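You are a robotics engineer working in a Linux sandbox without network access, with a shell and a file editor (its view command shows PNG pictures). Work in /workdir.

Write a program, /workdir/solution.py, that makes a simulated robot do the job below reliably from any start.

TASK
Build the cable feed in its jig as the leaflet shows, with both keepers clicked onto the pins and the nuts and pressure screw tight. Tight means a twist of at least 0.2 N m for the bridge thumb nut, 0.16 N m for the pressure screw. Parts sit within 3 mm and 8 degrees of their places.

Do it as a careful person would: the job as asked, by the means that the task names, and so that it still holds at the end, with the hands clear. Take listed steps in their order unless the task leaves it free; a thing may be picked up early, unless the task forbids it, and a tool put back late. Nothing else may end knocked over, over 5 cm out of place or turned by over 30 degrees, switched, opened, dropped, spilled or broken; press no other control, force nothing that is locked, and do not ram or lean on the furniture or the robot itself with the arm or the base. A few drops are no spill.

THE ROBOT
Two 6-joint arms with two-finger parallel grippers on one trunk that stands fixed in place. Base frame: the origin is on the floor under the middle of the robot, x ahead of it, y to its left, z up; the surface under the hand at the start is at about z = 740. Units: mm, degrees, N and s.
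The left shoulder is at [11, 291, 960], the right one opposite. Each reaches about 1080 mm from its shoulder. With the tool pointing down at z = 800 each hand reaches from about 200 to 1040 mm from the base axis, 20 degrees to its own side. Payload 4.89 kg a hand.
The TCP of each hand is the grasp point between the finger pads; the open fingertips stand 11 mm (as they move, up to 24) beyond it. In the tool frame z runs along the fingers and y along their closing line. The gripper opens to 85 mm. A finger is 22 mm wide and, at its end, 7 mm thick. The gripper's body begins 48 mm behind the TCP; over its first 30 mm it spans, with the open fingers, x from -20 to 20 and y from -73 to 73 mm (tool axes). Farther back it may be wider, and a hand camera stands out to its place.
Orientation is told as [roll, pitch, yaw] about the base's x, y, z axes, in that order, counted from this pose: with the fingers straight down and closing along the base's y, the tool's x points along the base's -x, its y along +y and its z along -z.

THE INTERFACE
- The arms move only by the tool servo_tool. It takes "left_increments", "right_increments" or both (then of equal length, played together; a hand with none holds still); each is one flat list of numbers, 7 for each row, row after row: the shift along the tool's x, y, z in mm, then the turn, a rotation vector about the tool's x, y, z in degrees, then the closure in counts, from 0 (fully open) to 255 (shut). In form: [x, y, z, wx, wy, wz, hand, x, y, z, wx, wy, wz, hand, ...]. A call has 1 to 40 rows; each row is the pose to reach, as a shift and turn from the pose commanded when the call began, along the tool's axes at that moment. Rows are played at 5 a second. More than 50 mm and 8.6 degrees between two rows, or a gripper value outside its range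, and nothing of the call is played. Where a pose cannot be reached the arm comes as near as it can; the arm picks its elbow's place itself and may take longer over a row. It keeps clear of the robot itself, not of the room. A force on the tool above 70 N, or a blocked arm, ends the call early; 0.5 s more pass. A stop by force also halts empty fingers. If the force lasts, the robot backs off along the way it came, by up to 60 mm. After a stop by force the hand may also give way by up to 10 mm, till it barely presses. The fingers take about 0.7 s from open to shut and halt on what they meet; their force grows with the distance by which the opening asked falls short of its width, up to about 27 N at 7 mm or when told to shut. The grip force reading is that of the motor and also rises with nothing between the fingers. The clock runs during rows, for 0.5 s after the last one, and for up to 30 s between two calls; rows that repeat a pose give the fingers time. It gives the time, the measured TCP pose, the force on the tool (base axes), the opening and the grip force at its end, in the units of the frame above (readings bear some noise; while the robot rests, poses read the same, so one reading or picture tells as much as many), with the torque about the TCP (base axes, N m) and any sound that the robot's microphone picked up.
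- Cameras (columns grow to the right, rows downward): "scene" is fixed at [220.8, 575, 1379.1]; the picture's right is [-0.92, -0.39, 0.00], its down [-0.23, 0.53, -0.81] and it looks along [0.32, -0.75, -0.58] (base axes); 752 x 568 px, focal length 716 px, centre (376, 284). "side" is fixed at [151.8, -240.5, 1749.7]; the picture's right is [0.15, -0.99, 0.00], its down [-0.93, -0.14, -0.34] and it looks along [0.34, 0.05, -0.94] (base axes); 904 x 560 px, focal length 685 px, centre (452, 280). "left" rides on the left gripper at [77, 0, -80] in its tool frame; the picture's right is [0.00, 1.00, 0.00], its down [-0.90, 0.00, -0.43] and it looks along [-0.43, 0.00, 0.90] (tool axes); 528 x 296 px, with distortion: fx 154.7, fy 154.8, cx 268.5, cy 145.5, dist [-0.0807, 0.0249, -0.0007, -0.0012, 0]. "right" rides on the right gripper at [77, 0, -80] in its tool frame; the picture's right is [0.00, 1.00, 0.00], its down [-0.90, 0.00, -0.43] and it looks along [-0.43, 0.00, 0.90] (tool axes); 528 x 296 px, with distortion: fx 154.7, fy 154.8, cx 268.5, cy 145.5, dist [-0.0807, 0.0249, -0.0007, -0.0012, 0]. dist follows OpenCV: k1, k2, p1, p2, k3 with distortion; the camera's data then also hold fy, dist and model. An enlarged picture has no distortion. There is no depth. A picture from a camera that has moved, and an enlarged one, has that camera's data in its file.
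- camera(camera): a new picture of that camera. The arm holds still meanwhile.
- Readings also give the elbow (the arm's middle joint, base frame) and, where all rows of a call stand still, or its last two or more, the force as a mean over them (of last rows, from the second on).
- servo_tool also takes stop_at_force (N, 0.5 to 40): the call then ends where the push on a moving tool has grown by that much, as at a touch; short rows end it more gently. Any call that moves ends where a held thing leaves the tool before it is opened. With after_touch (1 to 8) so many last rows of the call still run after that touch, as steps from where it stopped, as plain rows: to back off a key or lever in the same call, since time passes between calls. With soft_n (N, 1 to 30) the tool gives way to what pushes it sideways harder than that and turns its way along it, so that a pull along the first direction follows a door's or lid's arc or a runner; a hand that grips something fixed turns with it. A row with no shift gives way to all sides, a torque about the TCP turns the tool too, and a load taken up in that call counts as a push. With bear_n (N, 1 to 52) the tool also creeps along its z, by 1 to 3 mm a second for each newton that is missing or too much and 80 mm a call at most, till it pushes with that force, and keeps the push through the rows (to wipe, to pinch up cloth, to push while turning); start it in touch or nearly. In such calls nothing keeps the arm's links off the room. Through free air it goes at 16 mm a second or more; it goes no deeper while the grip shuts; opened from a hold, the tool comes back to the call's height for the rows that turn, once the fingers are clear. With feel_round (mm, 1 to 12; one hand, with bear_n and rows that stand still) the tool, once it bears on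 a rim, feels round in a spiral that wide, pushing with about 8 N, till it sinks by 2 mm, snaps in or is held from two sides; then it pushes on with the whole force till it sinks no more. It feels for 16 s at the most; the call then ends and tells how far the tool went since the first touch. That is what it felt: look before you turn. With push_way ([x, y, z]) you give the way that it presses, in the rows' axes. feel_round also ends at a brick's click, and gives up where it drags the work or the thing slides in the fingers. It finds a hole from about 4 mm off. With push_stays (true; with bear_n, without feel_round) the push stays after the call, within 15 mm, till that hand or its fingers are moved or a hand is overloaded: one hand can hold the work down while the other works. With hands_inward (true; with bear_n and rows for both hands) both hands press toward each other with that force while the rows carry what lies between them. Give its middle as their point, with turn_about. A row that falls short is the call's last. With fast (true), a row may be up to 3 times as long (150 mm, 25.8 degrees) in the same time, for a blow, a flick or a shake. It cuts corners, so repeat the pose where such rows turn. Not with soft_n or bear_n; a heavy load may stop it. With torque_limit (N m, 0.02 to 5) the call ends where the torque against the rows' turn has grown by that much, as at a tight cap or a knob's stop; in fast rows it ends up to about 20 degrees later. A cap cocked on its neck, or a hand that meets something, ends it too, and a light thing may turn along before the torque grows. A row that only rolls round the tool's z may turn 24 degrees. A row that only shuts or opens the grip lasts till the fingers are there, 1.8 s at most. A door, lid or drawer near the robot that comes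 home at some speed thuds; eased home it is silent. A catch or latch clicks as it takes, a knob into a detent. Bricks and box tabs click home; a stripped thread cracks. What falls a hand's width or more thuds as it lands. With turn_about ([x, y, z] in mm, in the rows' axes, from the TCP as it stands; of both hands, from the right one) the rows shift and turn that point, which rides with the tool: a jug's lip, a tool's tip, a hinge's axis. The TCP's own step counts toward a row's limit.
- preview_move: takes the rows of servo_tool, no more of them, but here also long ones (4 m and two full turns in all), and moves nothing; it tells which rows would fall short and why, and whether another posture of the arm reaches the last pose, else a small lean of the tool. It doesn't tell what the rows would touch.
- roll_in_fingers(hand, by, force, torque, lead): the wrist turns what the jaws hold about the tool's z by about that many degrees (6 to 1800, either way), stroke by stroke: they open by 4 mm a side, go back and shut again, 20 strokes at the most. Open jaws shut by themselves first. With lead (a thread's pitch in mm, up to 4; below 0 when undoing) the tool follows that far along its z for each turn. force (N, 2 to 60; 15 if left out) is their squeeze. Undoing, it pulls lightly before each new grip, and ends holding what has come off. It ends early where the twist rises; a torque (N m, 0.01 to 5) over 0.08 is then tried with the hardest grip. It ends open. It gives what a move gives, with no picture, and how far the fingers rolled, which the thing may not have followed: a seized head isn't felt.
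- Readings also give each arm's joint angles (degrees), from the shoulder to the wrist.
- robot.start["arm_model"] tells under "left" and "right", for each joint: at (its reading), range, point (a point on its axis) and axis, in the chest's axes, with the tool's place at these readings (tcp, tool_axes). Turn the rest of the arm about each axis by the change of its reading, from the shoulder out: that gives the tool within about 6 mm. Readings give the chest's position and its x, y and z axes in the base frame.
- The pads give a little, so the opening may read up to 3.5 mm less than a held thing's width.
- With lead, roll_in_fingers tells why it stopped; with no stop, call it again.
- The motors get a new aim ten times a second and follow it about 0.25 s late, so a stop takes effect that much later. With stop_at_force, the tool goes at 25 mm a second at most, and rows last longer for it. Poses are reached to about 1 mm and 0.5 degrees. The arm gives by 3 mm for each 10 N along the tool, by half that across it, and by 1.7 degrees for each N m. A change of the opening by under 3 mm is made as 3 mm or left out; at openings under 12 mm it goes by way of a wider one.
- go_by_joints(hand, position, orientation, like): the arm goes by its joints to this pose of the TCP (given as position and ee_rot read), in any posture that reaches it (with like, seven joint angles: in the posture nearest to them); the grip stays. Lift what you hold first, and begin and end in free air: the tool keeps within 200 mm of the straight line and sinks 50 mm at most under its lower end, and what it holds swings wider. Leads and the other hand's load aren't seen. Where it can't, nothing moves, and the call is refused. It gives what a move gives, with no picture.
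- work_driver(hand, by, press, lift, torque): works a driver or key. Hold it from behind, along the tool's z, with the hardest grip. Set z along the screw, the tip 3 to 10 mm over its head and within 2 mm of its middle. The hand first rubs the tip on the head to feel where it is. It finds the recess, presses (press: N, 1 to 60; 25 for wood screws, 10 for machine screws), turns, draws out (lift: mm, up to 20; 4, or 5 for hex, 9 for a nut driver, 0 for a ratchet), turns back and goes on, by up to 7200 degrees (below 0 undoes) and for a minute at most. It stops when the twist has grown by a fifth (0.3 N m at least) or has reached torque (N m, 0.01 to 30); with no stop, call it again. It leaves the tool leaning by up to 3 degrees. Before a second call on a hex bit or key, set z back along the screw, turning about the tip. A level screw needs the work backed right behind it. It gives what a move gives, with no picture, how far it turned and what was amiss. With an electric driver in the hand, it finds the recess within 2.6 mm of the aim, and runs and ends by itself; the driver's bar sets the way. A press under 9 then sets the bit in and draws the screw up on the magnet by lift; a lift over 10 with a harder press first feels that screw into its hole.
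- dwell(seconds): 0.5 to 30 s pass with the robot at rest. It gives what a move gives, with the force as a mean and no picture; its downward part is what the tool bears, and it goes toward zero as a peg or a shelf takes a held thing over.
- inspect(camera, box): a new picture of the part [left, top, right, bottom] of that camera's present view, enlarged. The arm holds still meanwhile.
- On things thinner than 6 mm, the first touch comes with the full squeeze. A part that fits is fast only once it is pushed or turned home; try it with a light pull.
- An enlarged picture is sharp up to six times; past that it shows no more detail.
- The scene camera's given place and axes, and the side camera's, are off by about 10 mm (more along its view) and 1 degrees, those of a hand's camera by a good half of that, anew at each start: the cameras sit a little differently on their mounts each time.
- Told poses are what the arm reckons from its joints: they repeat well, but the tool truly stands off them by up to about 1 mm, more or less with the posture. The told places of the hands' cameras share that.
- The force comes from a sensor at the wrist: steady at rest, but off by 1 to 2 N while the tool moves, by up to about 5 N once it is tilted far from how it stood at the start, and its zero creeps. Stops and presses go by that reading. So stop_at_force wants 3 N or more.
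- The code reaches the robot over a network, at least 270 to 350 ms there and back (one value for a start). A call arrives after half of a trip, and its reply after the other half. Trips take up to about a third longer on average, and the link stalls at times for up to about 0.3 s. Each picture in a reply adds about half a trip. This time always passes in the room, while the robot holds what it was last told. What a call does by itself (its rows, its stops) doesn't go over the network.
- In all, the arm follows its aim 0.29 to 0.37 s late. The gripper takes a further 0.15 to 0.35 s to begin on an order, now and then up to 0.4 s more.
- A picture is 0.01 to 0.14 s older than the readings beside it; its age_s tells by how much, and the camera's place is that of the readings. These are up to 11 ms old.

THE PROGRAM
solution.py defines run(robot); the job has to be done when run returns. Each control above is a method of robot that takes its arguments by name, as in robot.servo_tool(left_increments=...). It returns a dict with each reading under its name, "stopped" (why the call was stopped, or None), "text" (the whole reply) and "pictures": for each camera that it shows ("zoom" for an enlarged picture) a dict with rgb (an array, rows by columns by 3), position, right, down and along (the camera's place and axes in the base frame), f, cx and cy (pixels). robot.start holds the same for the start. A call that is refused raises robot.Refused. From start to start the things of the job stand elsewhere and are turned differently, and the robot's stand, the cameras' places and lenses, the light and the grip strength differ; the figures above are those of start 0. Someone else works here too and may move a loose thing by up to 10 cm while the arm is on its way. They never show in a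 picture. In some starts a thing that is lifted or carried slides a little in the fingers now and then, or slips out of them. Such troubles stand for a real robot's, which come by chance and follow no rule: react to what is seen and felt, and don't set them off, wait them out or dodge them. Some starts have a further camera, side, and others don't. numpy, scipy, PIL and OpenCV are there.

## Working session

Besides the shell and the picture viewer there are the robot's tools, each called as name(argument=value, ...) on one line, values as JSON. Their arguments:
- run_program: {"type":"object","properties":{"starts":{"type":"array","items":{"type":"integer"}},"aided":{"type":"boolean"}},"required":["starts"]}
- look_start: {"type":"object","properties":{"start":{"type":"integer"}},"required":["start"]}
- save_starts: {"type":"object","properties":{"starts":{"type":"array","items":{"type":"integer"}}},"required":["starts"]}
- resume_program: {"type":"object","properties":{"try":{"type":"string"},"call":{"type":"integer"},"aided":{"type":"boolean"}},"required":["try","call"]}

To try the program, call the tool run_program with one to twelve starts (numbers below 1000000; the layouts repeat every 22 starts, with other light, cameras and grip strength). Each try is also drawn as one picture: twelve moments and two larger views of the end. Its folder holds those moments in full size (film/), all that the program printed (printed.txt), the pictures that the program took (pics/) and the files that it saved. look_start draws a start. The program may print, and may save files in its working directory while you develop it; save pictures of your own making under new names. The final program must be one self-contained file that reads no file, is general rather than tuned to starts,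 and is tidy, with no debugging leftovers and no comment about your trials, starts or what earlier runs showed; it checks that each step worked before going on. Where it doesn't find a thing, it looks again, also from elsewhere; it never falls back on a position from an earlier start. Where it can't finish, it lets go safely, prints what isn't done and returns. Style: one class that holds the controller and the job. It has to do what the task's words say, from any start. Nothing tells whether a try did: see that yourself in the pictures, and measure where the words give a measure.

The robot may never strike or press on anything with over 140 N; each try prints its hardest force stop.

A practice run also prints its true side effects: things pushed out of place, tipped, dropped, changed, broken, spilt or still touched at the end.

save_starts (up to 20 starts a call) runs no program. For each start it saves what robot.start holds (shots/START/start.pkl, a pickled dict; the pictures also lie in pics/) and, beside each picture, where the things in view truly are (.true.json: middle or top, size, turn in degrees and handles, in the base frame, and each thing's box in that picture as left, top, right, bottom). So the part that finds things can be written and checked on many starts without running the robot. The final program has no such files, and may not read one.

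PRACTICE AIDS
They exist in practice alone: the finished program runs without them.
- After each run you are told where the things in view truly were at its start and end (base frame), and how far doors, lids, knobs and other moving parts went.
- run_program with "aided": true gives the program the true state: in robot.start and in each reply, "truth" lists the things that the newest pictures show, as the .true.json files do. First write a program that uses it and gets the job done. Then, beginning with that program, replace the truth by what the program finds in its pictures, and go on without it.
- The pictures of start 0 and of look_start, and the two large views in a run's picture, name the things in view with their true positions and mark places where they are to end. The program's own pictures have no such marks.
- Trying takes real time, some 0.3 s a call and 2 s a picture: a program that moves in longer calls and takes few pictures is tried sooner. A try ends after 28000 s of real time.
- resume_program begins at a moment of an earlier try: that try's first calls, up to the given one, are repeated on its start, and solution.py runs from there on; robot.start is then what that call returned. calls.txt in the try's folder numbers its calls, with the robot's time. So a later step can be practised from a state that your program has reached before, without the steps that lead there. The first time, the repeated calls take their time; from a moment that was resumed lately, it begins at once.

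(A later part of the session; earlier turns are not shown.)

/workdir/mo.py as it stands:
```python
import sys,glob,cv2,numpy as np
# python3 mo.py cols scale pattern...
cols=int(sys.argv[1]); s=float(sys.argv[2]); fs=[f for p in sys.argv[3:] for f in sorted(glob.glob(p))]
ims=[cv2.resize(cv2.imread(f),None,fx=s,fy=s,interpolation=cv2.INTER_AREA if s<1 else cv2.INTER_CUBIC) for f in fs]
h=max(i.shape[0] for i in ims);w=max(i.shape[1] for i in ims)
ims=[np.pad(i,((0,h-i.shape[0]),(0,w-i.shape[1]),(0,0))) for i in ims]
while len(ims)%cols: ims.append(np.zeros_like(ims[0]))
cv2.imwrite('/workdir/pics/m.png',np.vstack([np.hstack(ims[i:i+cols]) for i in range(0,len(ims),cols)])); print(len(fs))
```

```bash
cd /workdir && cat src/b_models.py; cat dev/hook.py dev/h_job.py build.py
```

```text
# ---------------------------------------------------------------- the bench, in the jig's frame
# The origin lies on the board under the jig's middle; x points away from the robot, y to its left.

SIDES = (-1, 1)
BOARD_HEIGHT = 757.0
TABLE_Z = -17.0
POST_Y, POST_TOP = 57.0, 130.0
PIN_Y, PIN_Z = 21.0, 31.5
WALL_X, WALL_TOP = 25.0, 44.0
BOARD = (-150.0, 120.0, -330.0, 330.0)


def jig_shape():
    """The jig's frame with the feed's base in it."""
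    items = bulk(-43.4, 43.4, -79.4, 79.4, 0, 7) + oblong(-43.4, 43.4, -79.4, 79.4, 7)
    items += bulk(-33.5, 33.5, -69.5, 69.5, 0, 9) + oblong(-33.5, 33.5, -69.5, 69.5, 9)
    items += loop((-25, -25, 12), (-25, 25, 12), (-25, 25, 21), (-25, -25, 21)) + bulk(-11, 11, -2.5, 2.5, 0, 30)
    wall_top = [(11, 46), (25, 46), (25, 9), (21.4, 9), (21.4, 14.4), (14.6, 14.4), (14.6, 9), (11, 9)]
    for a, b in itertools.product(SIDES, SIDES):
        items += ring(2.9, (a * 38.9, b * 74.9, 7.3)) + bulk(a * 11, a * 25, b * 9, b * 46, 0, WALL_TOP)
        items += loop(*[(a * x, b * y, WALL_TOP) for x, y in wall_top])
        items += line((a * 25, b * 46, 9), (a * 25, b * 46, WALL_TOP))
        for x in (a * 11, a * 25):
            items += ring(4.4, (x, b * PIN_Y, PIN_Z), 0) + line((x, b * 9, 37), (x, b * 9, WALL_TOP))
        inner, outer = b * PIN_Y + a * 10.5, b * PIN_Y + a * 13.4
        items += bulk(25, 30.5, inner, outer, 0, 35) + oblong(25, 30.5, inner, outer, 35)
        items += line((30.5, inner, 20.3), (30.5, inner, 35)) + line((30.5, outer, 9), (30.5, outer, 35))
    for a in SIDES:
        items += bulk(a * 11, a * 25, -46, 46, 0, 37) + bulk(-11, 11, a * 39.5, a * 46, 0, 30)
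        for x in (11, 14.6, 21.4, 25):
            items += line((a * x, -9, 37), (a * x, 9, 37))
        for y in (2.5, 39.5, 46):
            items += line((-10, a * y, 30), (10, a * y, 30))
        post = (0, a * POST_Y, 0)
        items += rod(5, 9, 105, post) + rod(4, 105, 129, post, rims=(False, False)) + ring(3, post + POST_TOP * Z)
        y = a * PIN_Y
        items += bulk(25, 30.5, y - 10.5, y + 10.5, 0, 20.3) + line((30.5, y - 10.5, 20.3), (30.5, y + 10.5, 20.3))
    return shape(items)


def holders_shape():
    """The pegs, cradles and sockets that are fixed on the board."""
    items = rod(11.5, 0, 20, (2, -300, 0))
    for a in SIDES:
        for y in (-130, -185, -240):
            items += rod(4.5, 0, 11, (a * 28.5 - 3.5, y, 0))
        for y in (124, 191, 269):
            items += bulk(-107, -83, y + a * 13.5, y + a * 18.5, 0, 6)
        for x, y in itertools.product((-4, 31), (125, 175)):
            items += bulk(x - 3, x + 3, y + a * 4.5, y + a * 9, 0, 14)
    for y in (235, 293):
        items += bulk(-17, -3, y - 14.5, y + 14.5, 0, 8.5) + bulk(52.5, 67.5, y - 18.5, y + 18.5, 0, 8.5)
    return shape(items)


JIG = jig_shape()
HOLDERS = holders_shape()
FIXTURES = [(JIG, np.eye(4)), (HOLDERS, np.eye(4))]
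FLOORS = [(shape(bulk(*BOARD, -60, -2) + bulk(-900, 900, -900, 900, -90, TABLE_Z - 2)), np.eye(4))]


# ---------------------------------------------------------------- the gripper, in the tool's frame

DOWN = np.diag([-1.0, 1.0, -1.0])


def finger_reach(width):
    """How far the fingertips stand beyond the TCP at this opening."""
    return np.sqrt(57.15 ** 2 - (width / 2 - 5.5) ** 2) - 32.95


@functools.lru_cache(maxsize=None)
def gripper(width):
    """The hand at an opening: its whole body with points on its surface, and the jaws that its camera sees."""
    tip, half = finger_reach(width), width / 2
    fingers, links = [], []
    for a in SIDES:
        fingers += bulk(-11, 11, a * half, a * (half + 6.5), tip - 37.5, tip)
        fingers += bulk(-7.5, 7.5, a * half, a * (half + 13.5), tip - 37.5, tip - 6)
        links += bulk(-19.5, 19.5, a * (half + 1), a * (half + 30), -48, tip - 37.5)
        links += bulk(-15, 15, a * (half + 20), a * min(half + 50, 73), -48, tip - 46)
    rest = bulk(-20, 20, -73, 73, -80, -48) + bulk(-30, 30, -45, 45, -104, -66) + rod(45, -200, -104)
    rest += bulk(-56, -29, -18, 18, -122, -85) + bulk(63, 100, -22, 22, -118, -85)
    body = shape(fingers + links + rest)
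    body.skin = np.vstack([skin(shape(fingers), 3.5), skin(shape(links + rest), 9)])
    body.jaws = shape(fingers + links)
    return body


# ---------------------------------------------------------------- the parts, each turned as it is when fitted

def roller_items(stubs):
    items = rod(17.45 if stubs else 17.9, -9.9, 9.9, axis=0)
    for a in SIDES:
        items += ring(12.9, a * 9.9 * X, 0) + ring(8.3, a * 9.9 * X, 0)
        items += rod(4, a * 9.9, a * 20, axis=0) if stubs else ring(4.1, a * 9.9 * X, 0)
    return items


def pin_items():
    return (rod(7.8, -38, -24, axis=0) + rod(3.7, -24, 25.8, axis=0, rims=(False, True))
            + rod(2.7, 25.8, 32.2, axis=0, rims=(False, False)) + rod(3.2, 32.2, 36.5, axis=0) + ring(2.5, 38 * X, 0))


def keeper_items():
    items = bulk(-2.4, 2.4, -9.9, 9.9, -7.6, 19.5) + oblong(-2.4, 2.4, -9.9, 9.9, 19.5)
    for b in SIDES:
        items += bulk(-2.4, 2.4, b * 3.1, b * 9.9, -19, -7.6) + line((-2.4, b * 9.9, -19), (2.4, b * 9.9, -19))
        for a in SIDES:
            items += line(*[(a * 2.4, b * y, z) for y, z in ((9.9, 19.5), (9.9, -19), (3.1, -19), (3.1, -7.6), (0, -7.6))])
    return items


def guide_items():
    return block(-2.85, 2.85, -13.8, 13.8, -16.7, 16.7) + ring(8.6, 2.85 * X, 0) + ring(8.6, -2.85 * X, 0)


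def bushing_items():
    return rod(10.9, 3, 12) + rod(6.7, -12, 3) + ring(5.2, 12 * Z) + ring(5.2, -12 * Z)


def nut_items():
    return rod(12.8, -5, 8) + rod(7, -8, -5) + ring(4.4, 8 * Z) + ring(4.4, -8 * Z)


def yoke_items():
    items = block(-23, 23, -70, 70, -8, 8)
    window = [(0, 19.7), (10.8, 19.7), (10.8, 4.5), (20.7, 4.5), (20.7, 0)]
    for a in SIDES:
        items += rod(3, 8, 15, 26 * a * Y) + ring(7.3, (0, a * POST_Y, 8)) + ring(7.3, (0, a * POST_Y, -8))
        items += oblong(-10.8, 10.8, -19.7, 19.7, -8)[a + 1:a + 3]
        for b in SIDES:
            items += line(*[(a * x, b * y, 8) for x, y in window])
    return items


def hood_items():
    items = block(-16, 16, -33, 33, -10, 10) + oblong(-11.5, 11.5, -19.5, 19.5, -10)
    return items + ring(3.5, (0, 26, -10)) + ring(3.5, (0, -26, -10))


def bridge_items():
    items = block(-13, 13, -70, 70, -5, 5) + rod(11, 5, 8.7) + ring(4, 8.7 * Z)
    return items + [ring(4.3, (0, a * POST_Y, b * 5))[0] for a in SIDES for b in SIDES]


def screw_items():
    t = np.radians(np.arange(0, 360, 5))
    radius = 19.7 - 2.8 * (1 - np.cos(6 * t))
    items = rod(14, -7, 7, rims=(False, False)) + rod(8.7, -13, -7) + rod(3.8, -31.7, -13)
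    for z in (-7, 7):
        items += loop(*np.c_[radius * np.cos(t), radius * np.sin(t), np.full(len(t), z)])
    return items + [rod(3.5, -7, 7, turn(Z * 60 * k) @ (16 * X))[0] for k in range(6)]


def hold(width, closing, tips, approach, cost):
    """A grip on a part: the tool's pose in the part's frame when its fingertips meet at the given point."""
    frame = np.column_stack([np.cross(closing, approach), closing, approach])
    return Record(width=width, tool=pose(tips - finger_reach(width) * approach, frame), cost=cost)


def fitting_holds(width, closing, *tips):
    """The grips that a part can be fitted with, the deep and central ones being the best."""
    return [hold(width, a * closing, np.array(at), -Z, 0.6 * (at[2] - tips[0][2]) + 0.15 * abs(at[1]))
            for at in tips for a in SIDES]


def passing_holds(*sites):
    """Grips from all sides on sites, each a width, a closing line and a middle, by which a part can be handed over."""
    holds = []
    for (width, closing, middle), lean, aside, depth in itertools.product(sites, range(0, 360, 15), (0, -6, 6), (10, 6, 3.5)):
        approach = turn(closing * lean) @ Z
        tips = middle + depth * approach + aside * np.cross(closing, approach)
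        holds += [hold(width, a * closing, tips, approach, 0.3 * (10 - depth) + 0.2 * abs(aside)) for a in SIDES]
    return holds


def part_kind(name, items, colours, rests, seats, holds, sites, hover, drop=0.0, way=-Z, axis=None, turns=(Z * 180,), homes=()):
    """A kind of part.

    Rests are its directions that may point up when it lies loose; homes are the places that the holders have for it.
    It goes into its seats along its way, from as far off as hover, and is let go as far off as drop.
    Turns, and any turn about its axis, leave it the same.
    """
    body = shape(items, 1.0)
    body.skin = skin(body, 3)
    spins = [np.eye(3)] if axis is None else [turn(axis * 15 * k) for k in range(24)]
    twins = np.array([pose(R=turn(vector) @ R) for vector in (0 * Z, *turns) for R in spins])
    return Record(name=name, body=body, outline=shape(items, 2.5), colours=colours.split(), rests=rests, axis=axis,
                  twins=twins, radius=np.linalg.norm(body.skin, axis=1).max(), holds=fitting_holds(*holds), sites=sites,
                  seats=[pose(seat) for seat in seats], homes=[pose(home) for home in homes], hover=hover, drop=drop, way=way)


def both(x, y, z):
    return [(x, y, z), (x, -y, z)]


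ROLLER = part_kind("lower roller", roller_items(False), "grey black red", (Z, X), both(0, PIN_Y, 30.2),
                   (20, X, (0, 0, 7), (0, 0, 10)), [(36, Y, 0 * Z)], hover=39, drop=8, axis=X)
PIN = part_kind("axle pin", pin_items(), "grey black", ((-1, 0, 13), X), both(-0.5, PIN_Y, 31),
                (16, Y, (-36.5, 0, -6), (-36.5, 0, -3.5)), [(8, Y, 10 * X)], hover=70, way=X, axis=X, turns=(),
                homes=[(14, 125, 13), (14, 175, 13)])
KEEPER = part_kind("pin keeper", keeper_items(), "yellow", (Z, X, Y, -Z), both(28.2, PIN_Y, 41.7),
                   (20, Y, (0, 0, 6)), [(20, Y, -7 * Z), (5, X, -7 * Z)], hover=30,
                   homes=[(-9.5, 235, 19.5), (-9.5, 293, 19.5)])
SLEEVE = part_kind("spring sleeve", rod(9.9, -27, 27) + ring(5.4, 27 * Z) + ring(5.4, -27 * Z), "blue", (Z, X),
                   both(0, POST_Y, 37), (20, X, (0, 0, 15), (0, 0, 20)), [(20, X, -13 * Z)], hover=128, drop=10,
                   axis=Z, turns=(X * 180,))
GUIDE = part_kind("cable guide", guide_items(), "copper", (Z, X, Y), [(18, 0, 46.8), (-18, 0, 46.8)],
                  (5.7, X, (0, 0, 8)), [(27.6, Y, -10 * Z), (5.7, X, -10 * Z)], hover=22, drop=7.5,
                  turns=(Z * 180, X * 180, Y * 180), homes=[(60, 235, 17), (60, 293, 17)])
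YOKE = part_kind("roller yoke", yoke_items(), "grey black", (Z, -Z, X), [(0, 0, 72)],
                 (46, X, (0, 0, -4), (0, 0, 0)), [(46, X, 40 * Y)], hover=74)
TOP_ROLLER = part_kind("top roller", roller_items(True), "grey black red", (Z, (14, 0, 10)), [(0, 0, 74.6)],
                       (20, X, (0, 0, 7), (0, 0, 10)), [(35, Y, 0 * Z)], hover=31, axis=X)
BUSHING = part_kind("post bushing", bushing_items(), "copper", (Z, -Z, (15, 0, 4)), both(0, POST_Y, 77.8),
                    (22, X, (0, 0, 4.5), (0, 0, 7)), [(13.4, X, -8 * Z), (22, X, 7.5 * Z)], hover=73, axis=Z, turns=())
HOOD = part_kind("roller hood", hood_items(), "red", (Z, -Z, X, Y), [(0, 0, 90.6)],
                 (32, X, (0, 0, -4), (0, 0, 2), *both(0, 15, -4), *both(0, 15, 2)), [(32, X, 26 * Y)], hover=23)
BRIDGE = part_kind("feed bridge", bridge_items(), "black", (Z, -Z, X), [(0, 0, 111.2)],
                   (26, X, (0, 0, -3.5), (0, 0, -1)), [(26, X, 40 * Y)], hover=33, homes=[(85, -185, 11)])
NUT = part_kind("thumb nut", nut_items(), "yellow", (Z, -Z, X), both(0, POST_Y, 124.2),
                (26, X, (0, 0, -3), (0, 0, 1)), [(26, X, -5 * Z)], hover=23, axis=Z, turns=())
SCREW = part_kind("pressure screw", screw_items(), "black", (Z, -Z, (25, 0, 13)), [(0, 0, 131.7)],
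                  (35, Y, (0, 0, -6), (0, 0, -2)), [(8, X, -24 * Z)], hover=27, turns=[Z * 60 * k for k in range(1, 6)])
LOOKALIKES = ((BRIDGE,), (YOKE,), (SCREW,), (HOOD,), (SLEEVE,), (ROLLER, TOP_ROLLER), (PIN,), (NUT, KEEPER), (BUSHING, GUIDE))
STEPS = [(kind, seat) for kind in (ROLLER, PIN, KEEPER, SLEEVE, GUIDE, YOKE, TOP_ROLLER, BUSHING, HOOD, BRIDGE, NUT, SCREW)
         for seat in kind.seats]
CARRIERS = {TOP_ROLLER.name: YOKE, HOOD.name: YOKE, SCREW.name: BRIDGE}
TIGHT = {NUT.name: 0.3, SCREW.name: 0.25}
PITCH = 1.25
import pickle, time, os, base64, zlib, traceback
np.set_printoptions(suppress=True, linewidth=250, precision=2, legacy='1.25')
KIND={k.name:k for k,_ in STEPS}
def slim(v):
    d={k:x for k,x in vars(v).items() if k not in('smooth','smaller','hand')}
    d['tool']=v.hand[1]; d['width']=v.width; return d
class Counter:
    def __init__(s,r): s.r=r; s.n=0; s.start=r.start; s.Refused=r.Refused
    def __getattr__(s,k):
        f=getattr(s.r,k)
        def g(**a):
            s.n+=1; rep=f(**a)
            for l in rep.get('text','').splitlines():
                if any(w in l.lower() for w in('sound','click','thud','crack','heard')): print('  SOUND',s.n,l[:200])
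            return rep
        return g
class Dev(CableFeed):
    n=0; tag=''
    def __init__(self,robot): CableFeed.__init__(self,Counter(robot))
    def look(self,hand,point,span):
        v=CableFeed.look(self,hand,point,span); v.width=round(self.width(hand)); v.who=hand.name; v.base=hand.base; v.lens=hand.lens
        import sys; who=sys._getframe(1).f_code.co_name
        v.name=f'v{self.n:03d}_{self.tag}_{who}'; self.n+=1
        v.held=(hand.load.kind.name,hand.load.grip,hand.load.width) if hand.load else None
        v.done=[(p.kind.name,p.pose) for p in self.fitted]
        if who not in('calibrate','find_bench'): pickle.dump(slim(v),open(v.name+'.pkl','wb'))
        return v
    def trace(self,hand,options):
        r=self.reply
        if r['stopped'] or options:
            print('  call',self.robot.n,hand.name,options,'at',self.tool(hand)[:3,3],'off aim',(self.tool(hand)-self.aimed(hand))[:3,3],'F',self.read(hand,'wrist_force'),'w',self.width(hand),'|',(r['stopped'] or '')[:90])
    def sketch(self,v,*items,screens=()):
        im=v.rgb[:,:,::-1].copy(); back=inverse(v.eye); self.k=getattr(self,'k',0)+1
        for body,T in items:
            _,px,_,_=seen_edges(v,body,back@T,[(b,back@P) for b,P in [v.hand,*screens]])
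            for p in px.round().astype(int): im[p[1],p[0]]=(0,255,0)
        cv2.putText(im,v.name,(3,13),0,0.45,(0,0,255),1)
        cv2.imwrite(f's{v.name[1:]}_{self.k%10}.jpg',im,[cv2.IMWRITE_JPEG_QUALITY,93])
    def save(self):
        pack=lambda L:[{**vars(p),'kind':p.kind.name} for p in L]
        hs=[{**vars(h),'optics':{**h.optics,'rgb':None},'load':None} for h in self.hands]
        st=dict(hands=hs,loose=pack(self.loose),fitted=pack(self.fitted),heights=self.heights.astype(np.int16),calls=self.robot.n,n=self.n)
        open(f'state{len(self.fitted):02d}.txt','w').write(base64.b64encode(zlib.compress(pickle.dumps(st))).decode())
    @classmethod
    def restore(cls,robot,text):
        st=pickle.loads(zlib.decompress(base64.b64decode(text)))
        j=cls.__new__(cls); j.robot=Counter(robot); j.robot.n=st['calls']; j.n=st['n']; j.heard=''
        j.hands=[Record(**h) for h in st['hands']]; j.left,j.right=j.hands
        for h in j.hands: h.optics['rgb']=np.zeros((296,528,3),np.uint8)
        un=lambda L:[Record(**{**p,'kind':KIND[p['kind']]}) for p in L]
        j.loose,j.fitted,j.heights=un(st['loose']),un(st['fitted']),st['heights'].astype(np.float32)
        j.reply=j.robot.dwell(seconds=0.5)
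        return j
_print=print
def print(*a): _print(*a,file=open('log.txt','a'))
def run(robot):
    j=Dev.restore(robot,STATE) if STATE else Dev(robot)
    t0=time.time()
    try:
        if not STATE: j.prepare()
        for kind,seat in STEPS[len(j.fitted):UNTIL]:
            j.reply=j.robot.dwell(seconds=0.5); j.save(); j.tag=f'{len(j.fitted):02d}'
            print('=== step',len(j.fitted),kind.name,'call',j.robot.n,'clock',j.reply['clock'],'real',round(time.time()-t0))
            j.step(kind,seat)
        j.reply=j.robot.dwell(seconds=0.5); j.save()
        print('=== end call',j.robot.n)
    except Exception:
        print(traceback.format_exc()); _print('FAILED at',len(j.fitted))
"""python3 build.py [dev/harness.py [UNTIL [statefile]]]  -> solution.py"""
import sys,glob,re,pickle,zlib,base64
src=''.join(open(f).read() for f in sorted(glob.glob('/workdir/src/*.py')))
if len(sys.argv)>1:
    state=open(sys.argv[3]).read() if len(sys.argv)>3 else ''
    if state: print('resume at call',pickle.loads(zlib.decompress(base64.b64decode(state)))['calls'])
    src+='\n'+open('/workdir/dev/hook.py').read()+f'\nUNTIL={sys.argv[2] if len(sys.argv)>2 else 99}\nSTATE={state!r}\n'+open(sys.argv[1]).read()
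else:
    src=''.join(l for l in src.splitlines(True) if '# DEV' not in l)
open('/workdir/solution.py','w').write(src)
```

```bash
cd /workdir/runs/013_start0 && python3 ../../mo.py 3 1.0 's167*' 's168*' 's169*' 's170*' 's171*' && cat calls.txt | tail -22 | cut -c1-220
```

```text
6
537 1569.0 s inspect
538 1570.7 s preview_move
539 1574.0 s servo_tool
540 1574.3 s inspect
541 1575.7 s servo_tool
542 1578.2 s servo_tool
543 1580.6 s servo_tool
544 1582.4 s servo_tool
545 1587.5 s servo_tool
546 1587.8 s inspect
547 1588.6 s inspect
548 1590.5 s servo_tool
549 1592.7 s servo_tool
550 1661.3 s roll_in_fingers
551 1706.5 s roll_in_fingers
552 1708.5 s servo_tool
553 1710.2 s servo_tool
554 1713.0 s servo_tool
555 1713.3 s inspect
556 1715.7 s servo_tool
557 1716.0 s inspect
558 1717.8 s dwell
```

View /workdir/pics/m.png

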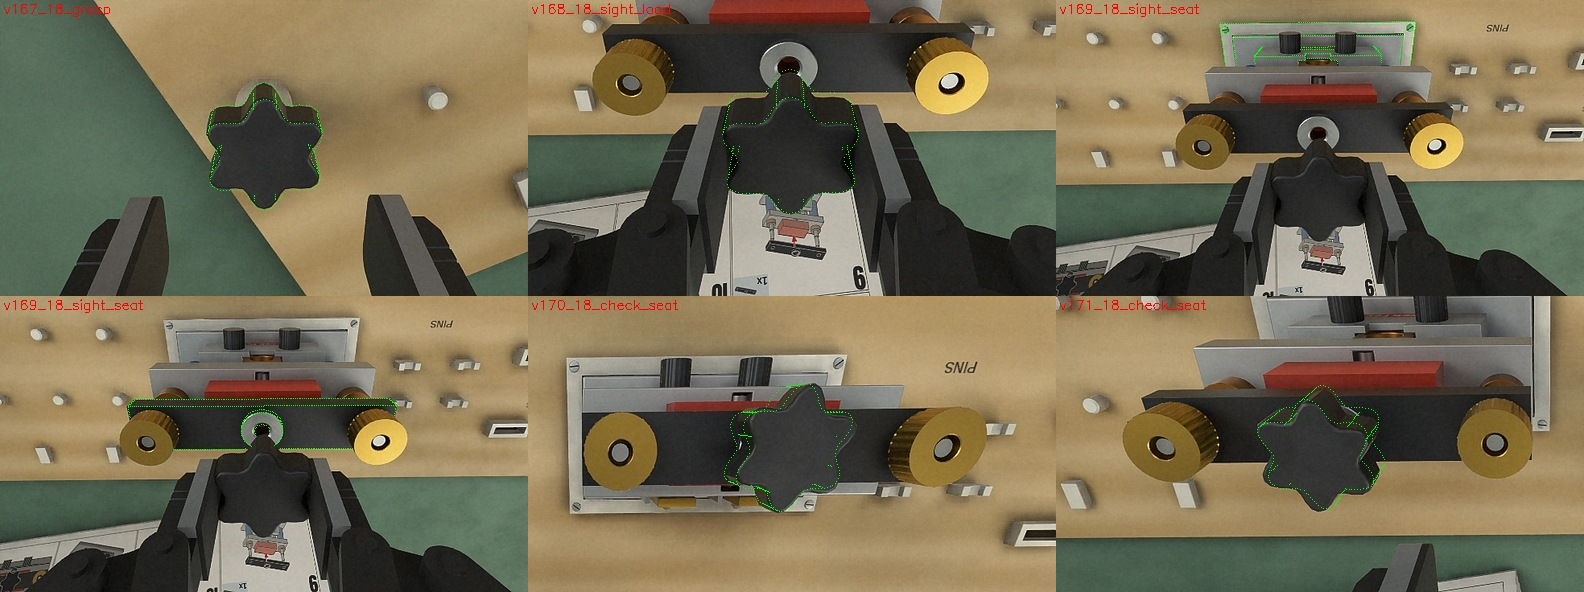

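```bash
cd /workdir && cat dev/lib.py && cat src/a_geom.py src/c_edges.py
```

```text
import sys,glob,pickle,time,json
sys.path.insert(0,'/workdir')
exec(''.join(open(f).read() for f in sorted(glob.glob('/workdir/src/*.py'))))
np.set_printoptions(suppress=True, linewidth=200, precision=2)
def loadv(f):
    d=pickle.load(open(f,'rb')); v=Record(**d); v.smaller={}; v.smooth=np.log(cv2.GaussianBlur(v.rgb.astype(np.float32),(0,0),0.8)+25); v.hand=(gripper(v.width).jaws,v.tool); return v
def draw(v,items,s=1,screens=True,im=None):
    if im is None: im=cv2.resize(v.rgb[:,:,::-1].copy(),None,fx=s,fy=s,interpolation=cv2.INTER_CUBIC)
    back=inverse(v.eye)
    for it in items:
        body,T=it[:2]; col=it[2] if len(it)>2 else (0,255,0)
        _,px,_,_=seen_edges(v,body,back@T,[(v.hand[0],back@v.hand[1])] if screens else ())
        for p in px:
            q=((p+.5)*s-.5).round().astype(int); im[q[1],q[0]]=col
            if s>1: im[q[1]+1,q[0]]=col;im[q[1],q[0]+1]=col
    cv2.putText(im,getattr(v,'name',''),(3,13),0,0.45,(0,0,255),1)
    return im
def tile(ims,cols,out='/workdir/pics/m.png'):
    h=max(i.shape[0] for i in ims);w=max(i.shape[1] for i in ims)
    ims=[np.pad(i,((0,h-i.shape[0]),(0,w-i.shape[1]),(0,0))) for i in ims]
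    while len(ims)%cols: ims.append(np.zeros_like(ims[0]))
    cv2.imwrite(out,np.vstack([np.hstack(ims[i:i+cols]) for i in range(0,len(ims),cols)]))
import functools
import itertools
from types import SimpleNamespace as Record

import cv2
import numpy as np
from scipy.ndimage import binary_fill_holes
from scipy.optimize import least_squares, linear_sum_assignment
from scipy.spatial.transform import Rotation

X, Y, Z = np.eye(3)


# ---------------------------------------------------------------- rigid motions (mm, degrees)

def unit(v):
    v = np.asarray(v, float)
    return v / np.maximum(np.linalg.norm(v, axis=-1, keepdims=True), 1e-9)


def turn(vector):
    """Rotation matrix of a rotation vector."""
    return cv2.Rodrigues(np.radians(np.asarray(vector, float)))[0]


def turn_of(R):
    """Rotation vector of a rotation matrix."""
    return Rotation.from_matrix(R[:3, :3]).as_rotvec(degrees=True)


def pose(p=(0, 0, 0), R=None):
    T = np.eye(4)
    T[:3, 3] = p
    if R is not None:
        T[:3, :3] = R
    return T


def spin(vector):
    return pose(R=turn(vector))


def nudge(x):
    """Pose of six numbers: a shift and a rotation vector."""
    return pose(x[:3], turn(x[3:6]))


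def inverse(T):
    return pose(-T[:3, :3].T @ T[:3, 3], T[:3, :3].T)


def carry(T, points):
    return np.asarray(points, float) @ T[:3, :3].T + T[:3, 3]


def shifted(T, by):
    return pose(T[:3, 3] + by, T[:3, :3])


def angle(a, b):
    return float(np.degrees(np.arccos(np.clip(unit(a) @ unit(b), -1, 1))))


def swing(a, b):
    """The smallest rotation that takes direction a to direction b."""
    axis = np.cross(unit(a), unit(b))
    if np.linalg.norm(axis) < 1e-6:
        axis = np.cross(a, X if abs(unit(a)[0]) < 0.8 else Y)
    return turn(unit(axis) * angle(a, b))


def gap(A, B):
    """Distance and angle between two poses."""
    return np.linalg.norm(A[:3, 3] - B[:3, 3]), np.linalg.norm(turn_of(A[:3, :3].T @ B[:3, :3]))


# ---------------------------------------------------------------- shapes: solids and their edges

def line(*corners):
    return [("line", np.array(a, float), np.array(b, float)) for a, b in zip(corners, corners[1:])]


def loop(*corners):
    return line(*corners, corners[0])


def oblong(x0, x1, y0, y1, z):
    return loop((x0, y0, z), (x1, y0, z), (x1, y1, z), (x0, y1, z))


def ring(radius, centre, axis=2):
    return [("ring", radius, np.array(centre, float), axis)]


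def bulk(x0, x1, y0, y1, z0, z1):
    """A solid box that shows no edges of its own."""
    return [("box", np.minimum((x0, y0, z0), (x1, y1, z1)), np.maximum((x0, y0, z0), (x1, y1, z1)))]


def block(x0, x1, y0, y1, z0, z1):
    uprights = [line((x, y, z0), (x, y, z1))[0] for x in (x0, x1) for y in (y0, y1)]
    return bulk(x0, x1, y0, y1, z0, z1) + oblong(x0, x1, y0, y1, z0) + oblong(x0, x1, y0, y1, z1) + uprights


def rod(radius, start, end, at=(0, 0, 0), axis=2, rims=(True, True)):
    at, along = np.array(at, float), np.eye(3)[axis]
    items = [("rod", radius, at + along * (start + end) / 2, axis, abs(end - start) / 2)]
    for height, shown in zip((start, end), rims):
        if shown:
            items += ring(radius, at + along * height, axis)
    return items


def shape(items, step=1.5):
    """Collects items into solids and into points, with directions, along the edges."""
    points, ways = [np.zeros((0, 3))], [np.zeros((0, 3))]
    for kind, *data in items:
        if kind == "line":
            a, b = data
            n = max(1, int(np.linalg.norm(b - a) / step + 0.37))
            points.append(a + np.outer((np.arange(n) + 0.5) / n, b - a))
            ways.append(np.tile(unit(b - a), (n, 1)))
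        elif kind == "ring":
            radius, centre, axis = data
            t = np.linspace(0, 2 * np.pi, max(16, int(2 * np.pi * radius / step)), endpoint=False)[:, None]
            u, v = np.eye(3)[(axis + 1) % 3], np.eye(3)[(axis + 2) % 3]
            points.append(centre + radius * (np.cos(t) * u + np.sin(t) * v))
            ways.append(np.cos(t) * v - np.sin(t) * u)
    boxes = np.array([item[1:] for item in items if item[0] == "box"], float).reshape(-1, 2, 3)
    body = Record(points=np.vstack(points), ways=np.vstack(ways), step=step, low=boxes[:, 0], high=boxes[:, 1],
                  rods=[item[1:] for item in items if item[0] == "rod"])
    ends = [centre + side * np.where(np.eye(3)[axis], half, radius)
            for radius, centre, axis, half in body.rods for side in (-1, 1)]
    corners = np.vstack([body.low, body.high, *ends])
    body.bounds = np.array([corners.min(0), corners.max(0)])
    eye = np.array([-100.0, 60, 300])
    body.usual = 0.85 * open_to(body, contour(body, eye)[0], eye).sum()
    return body


def skin(body, step):
    """Points all over the surfaces of the body's solids."""
    def spread(a, b):
        return np.linspace(a, b, int((b - a) / step) + 2)

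    points = []
    for low, high in zip(body.low, body.high):
        grid = np.stack(np.meshgrid(*map(spread, low, high)), -1).reshape(-1, 3)
        points.append(grid[((grid == low) | (grid == high)).any(1)])
    for radius, centre, axis, half in body.rods:
        u, v, along = np.roll(np.eye(3), -axis - 1, 0)
        for r, height in itertools.product(spread(0, radius), spread(-half, half)):
            if r == radius or abs(height) == half:
                t = spread(0, 2 * np.pi * r)[1:, None] / max(r, 1e-9)
                points.append(centre + height * along + r * (np.cos(t) * u + np.sin(t) * v))
    return np.vstack(points)


def entry(body, origins, rays, margin):
    """How far along each ray (in its own lengths) the body, grown by the margin, is first met."""
    origins, rays = np.broadcast_arrays(origins, np.where(np.abs(rays) < 1e-9, 1e-9, rays))
    first = np.full(len(rays), np.inf)
    if len(body.low):
        a = (body.low - margin - origins[:, None]) / rays[:, None]
        b = (body.high + margin - origins[:, None]) / rays[:, None]
        near, far = np.minimum(a, b).max(2), np.maximum(a, b).min(2)
        first = np.where((near < far) & (far > 0), near, np.inf).min(1)
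    for radius, centre, axis, half in body.rods:
        o, (i, j) = origins - centre, ((axis + 1) % 3, (axis + 2) % 3)
        a = rays[:, i] ** 2 + rays[:, j] ** 2
        b = o[:, i] * rays[:, i] + o[:, j] * rays[:, j]
        square = b * b - a * (o[:, i] ** 2 + o[:, j] ** 2 - (radius + margin) ** 2)
        root = np.sqrt(np.maximum(square, 0))
        ends = (np.array([[-1], [1]]) * (half + margin) - o[:, axis]) / rays[:, axis]
        near, far = np.maximum((-b - root) / a, ends.min(0)), np.minimum((root - b) / a, ends.max(0))
        first = np.minimum(first, np.where((square > 0) & (near < far) & (far > 0), near, np.inf))
    return first


def distance(body, points):
    """Distance of each point from the body, below zero inside it."""
    result = np.full(len(points), np.inf)
    if len(body.low):
        d = np.maximum(body.low - points[:, None], points[:, None] - body.high)
        result = (np.linalg.norm(np.maximum(d, 0), axis=2) + np.minimum(d.max(2), 0)).min(1)
    for radius, centre, axis, half in body.rods:
        o = points - centre
        a, b = np.hypot(o[:, (axis + 1) % 3], o[:, (axis + 2) % 3]) - radius, np.abs(o[:, axis]) - half
        result = np.minimum(result, np.hypot(np.maximum(a, 0), np.maximum(b, 0)) + np.minimum(np.maximum(a, b), 0))
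    return result


def clearance(points, obstacles, enough=12.0):
    """The least distance of the points from the obstacles, which are (shape, pose) pairs."""
    least = enough
    for body, place in obstacles:
        local = carry(inverse(place), points)
        near = local[((local > body.bounds[0] - least) & (local < body.bounds[1] + least)).all(1)]
        if len(near):
            least = min(least, distance(body, near).min())
    return least


def contour(body, eye):
    """The body's edges and the sides of its rods as they lie for an eye in the body's frame."""
    points, ways = [body.points], [body.ways]
    for radius, centre, axis, half in body.rods:
        along = np.eye(3)[axis]
        across = (eye - centre) * (1 - along)
        away = np.linalg.norm(across)
        if away > 1.3 * radius:
            n = max(1, int(2 * half / body.step + 0.37))
            heights = np.outer(((np.arange(n) + 0.5) / n * 2 - 1) * half, along)
            u, share = across / away, radius / away
            v = np.cross(along, u) * np.sqrt(1 - share ** 2)
            points += [centre + heights + radius * (share * u + side * v) for side in (-1, 1)]
            ways.append(np.tile(along, (2 * n, 1)))
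    return np.vstack(points), np.vstack(ways)


def open_to(body, points, eye, margin=-0.12):
    """Which points the body does not hide from the eye."""
    return entry(body, points, eye - points, margin) > 1


# ---------------------------------------------------------------- fitting shapes to pictures

def project(view, points):
    """Pixels of points given in the camera's frame."""
    return view.centre + view.f * points[..., :2] / np.maximum(points[..., 2:], 1.0)


def sample(image, pixels):
    pixels = pixels.astype(np.float32)
    return cv2.remap(image, pixels[..., 0], pixels[..., 1], cv2.INTER_LINEAR, borderMode=cv2.BORDER_REPLICATE)


def seen_edges(view, body, T, screens=()):
    """The edge points that show when T takes the body to the camera's frame.

    Screens are (shape, pose in the camera's frame) of whatever may stand in the way.
    Gives the points in the body's frame, their pixels, the normals there and the edges' foreshortening.
    """
    eye = inverse(T)[:3, 3]
    points, ways = contour(body, eye)
    ahead = carry(T, points)
    pixels = project(view, ahead)
    keep = (ahead[:, 2] > 15) & (pixels > 3).all(1) & (pixels < view.size - 4).all(1)
    keep[keep] = open_to(body, points[keep], eye)
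    for screen, place in screens:
        back = inverse(place)
        keep[keep] = open_to(screen, carry(back, ahead[keep]), back[:3, 3], -0.05)
    tangent = project(view, carry(T, points[keep] + 0.1 * ways[keep])) - pixels[keep]
    length = np.linalg.norm(tangent, axis=1) * ahead[keep, 2] / (0.1 * view.f)
    return points[keep], pixels[keep], unit(tangent)[:, ::-1] * (1, -1), np.minimum(length, 1.0)


def contrast(view, pixels, normals, reach):
    """How strong an edge is at each whole pixel along each normal, from 0 to 1, and its raw slope."""
    steps = np.arange(-reach - 1, reach + 2)[None, :, None]
    along = (normals[:, ::-1] * (1, -1))[:, None]
    before, on, after = (sample(view.smooth, pixels[:, None] + steps * normals[:, None] + k * along)
                         for k in (-1.5, 0, 1.5))
    mean = (before + on + after) / 3
    slope = np.linalg.norm(mean[:, 2:] - mean[:, :-2], axis=2) / 2
    aslant = np.linalg.norm(after - before, axis=2)[:, 1:-1] / 3
    slope = np.maximum(slope - 0.7 * aslant, 0)
    return slope ** 2 / (slope ** 2 + EDGE_SLOPE ** 2), slope


def nearest_edges(view, pixels, normals, spread):
    """Offset along each normal to the likeliest edge, and how much that edge is worth."""
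    reach = int(min(2.2 * spread + 2, 45))
    strength, slope = contrast(view, pixels, normals, reach)
    left, mid, right = slope[:, :-2], slope[:, 1:-1], slope[:, 2:]
    peak = (mid >= left) & (mid > right)
    offsets = np.arange(1 - reach, reach) + np.clip((right - left) / (2 * (2 * mid - left - right) + 1e-9), -0.5, 0.5)
    worth = peak * strength[:, 1:-1] * np.exp(-0.5 * (offsets / spread) ** 2)
    best = np.arange(len(pixels)), (worth * (mid + 1e-6) ** 0.3).argmax(1)
    return offsets[best], worth[best]


def fit_edges(views, body, place, start, slack, spreads, screens=None):
    """Finds the numbers x for which place(x)[i] lays the body's edges on those in views[i].

    Slack holds the numbers' likely distances from zero; spreads (mm) are the widths of successive searches.
    Gives x, the share of the edges that was found, and the uncertainty of x.
    """
    x, slack = np.array(start, float), np.asarray(slack, float)
    found, normal = 0.0, np.diag(slack ** -2.0)
    for spread in spreads:
        poses = place(x)
        moved = [place(x + 1e-3 * step) for step in np.eye(len(x))]
        slopes, misses, worths, scales, shown = [], [], [], [], []
        for i, view in enumerate(views):
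            points, pixels, normals, length = seen_edges(view, body, poses[i], screens[i] if screens else ())
            if len(points) < 5:
                continue
            grain = np.median(carry(poses[i], points)[:, 2]) / view.f
            width = max(spread / grain, 1.2)
            offsets, worth = nearest_edges(view, pixels, normals, width)
            others = np.array([m[i] for m in moved])
            ahead = points @ others[:, :3, :3].transpose(0, 2, 1) + others[:, None, :3, 3]
            slopes.append(((project(view, ahead) - pixels) * normals).sum(2).T * 1e3 * grain)
            misses.append(offsets * grain)
            worths.append(worth * length)
            scales.append(np.full(len(points), 0.5 * width * grain))
            shown.append(length)
        if not slopes:
            return x, 0.0, slack
        J, miss, worth, scale = map(np.concatenate, (slopes, misses, worths, scales))
        step = np.zeros(len(x))
        for _ in range(5):
            weight = worth / (1 + ((miss - J @ step) / scale) ** 2) / (3 * scale) ** 2 * min(body.step, 3) / 3
            normal = J.T @ (weight[:, None] * J) + np.diag(slack ** -2.0)
            step = np.linalg.solve(normal, J.T @ (weight * miss) - x / slack ** 2)
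        x = x + step
        found = worth.sum() / np.concatenate(shown).sum()
    return x, float(found), np.sqrt(np.diag(np.linalg.inv(normal)))


EDGE_SLOPE = 0.02
FINE = (1.2, 0.8, 0.5, 0.35)


def make_view(picture):
    """A picture with its told camera pose and the smoothed logarithm of its colours."""
    u, _, vt = np.linalg.svd(np.stack([picture["right"], picture["down"], picture["along"]], 1))
    rgb = np.asarray(picture["rgb"])
    return Record(rgb=rgb, told=pose(picture["position"], u @ vt), f=float(picture["f"]),
                  centre=np.array([picture["cx"], picture["cy"]]) - 0.5, size=np.array(rgb.shape[1::-1]), smaller={},
                  smooth=np.log(cv2.GaussianBlur(rgb.astype(np.float32), (0, 0), 0.8) + 25))
```

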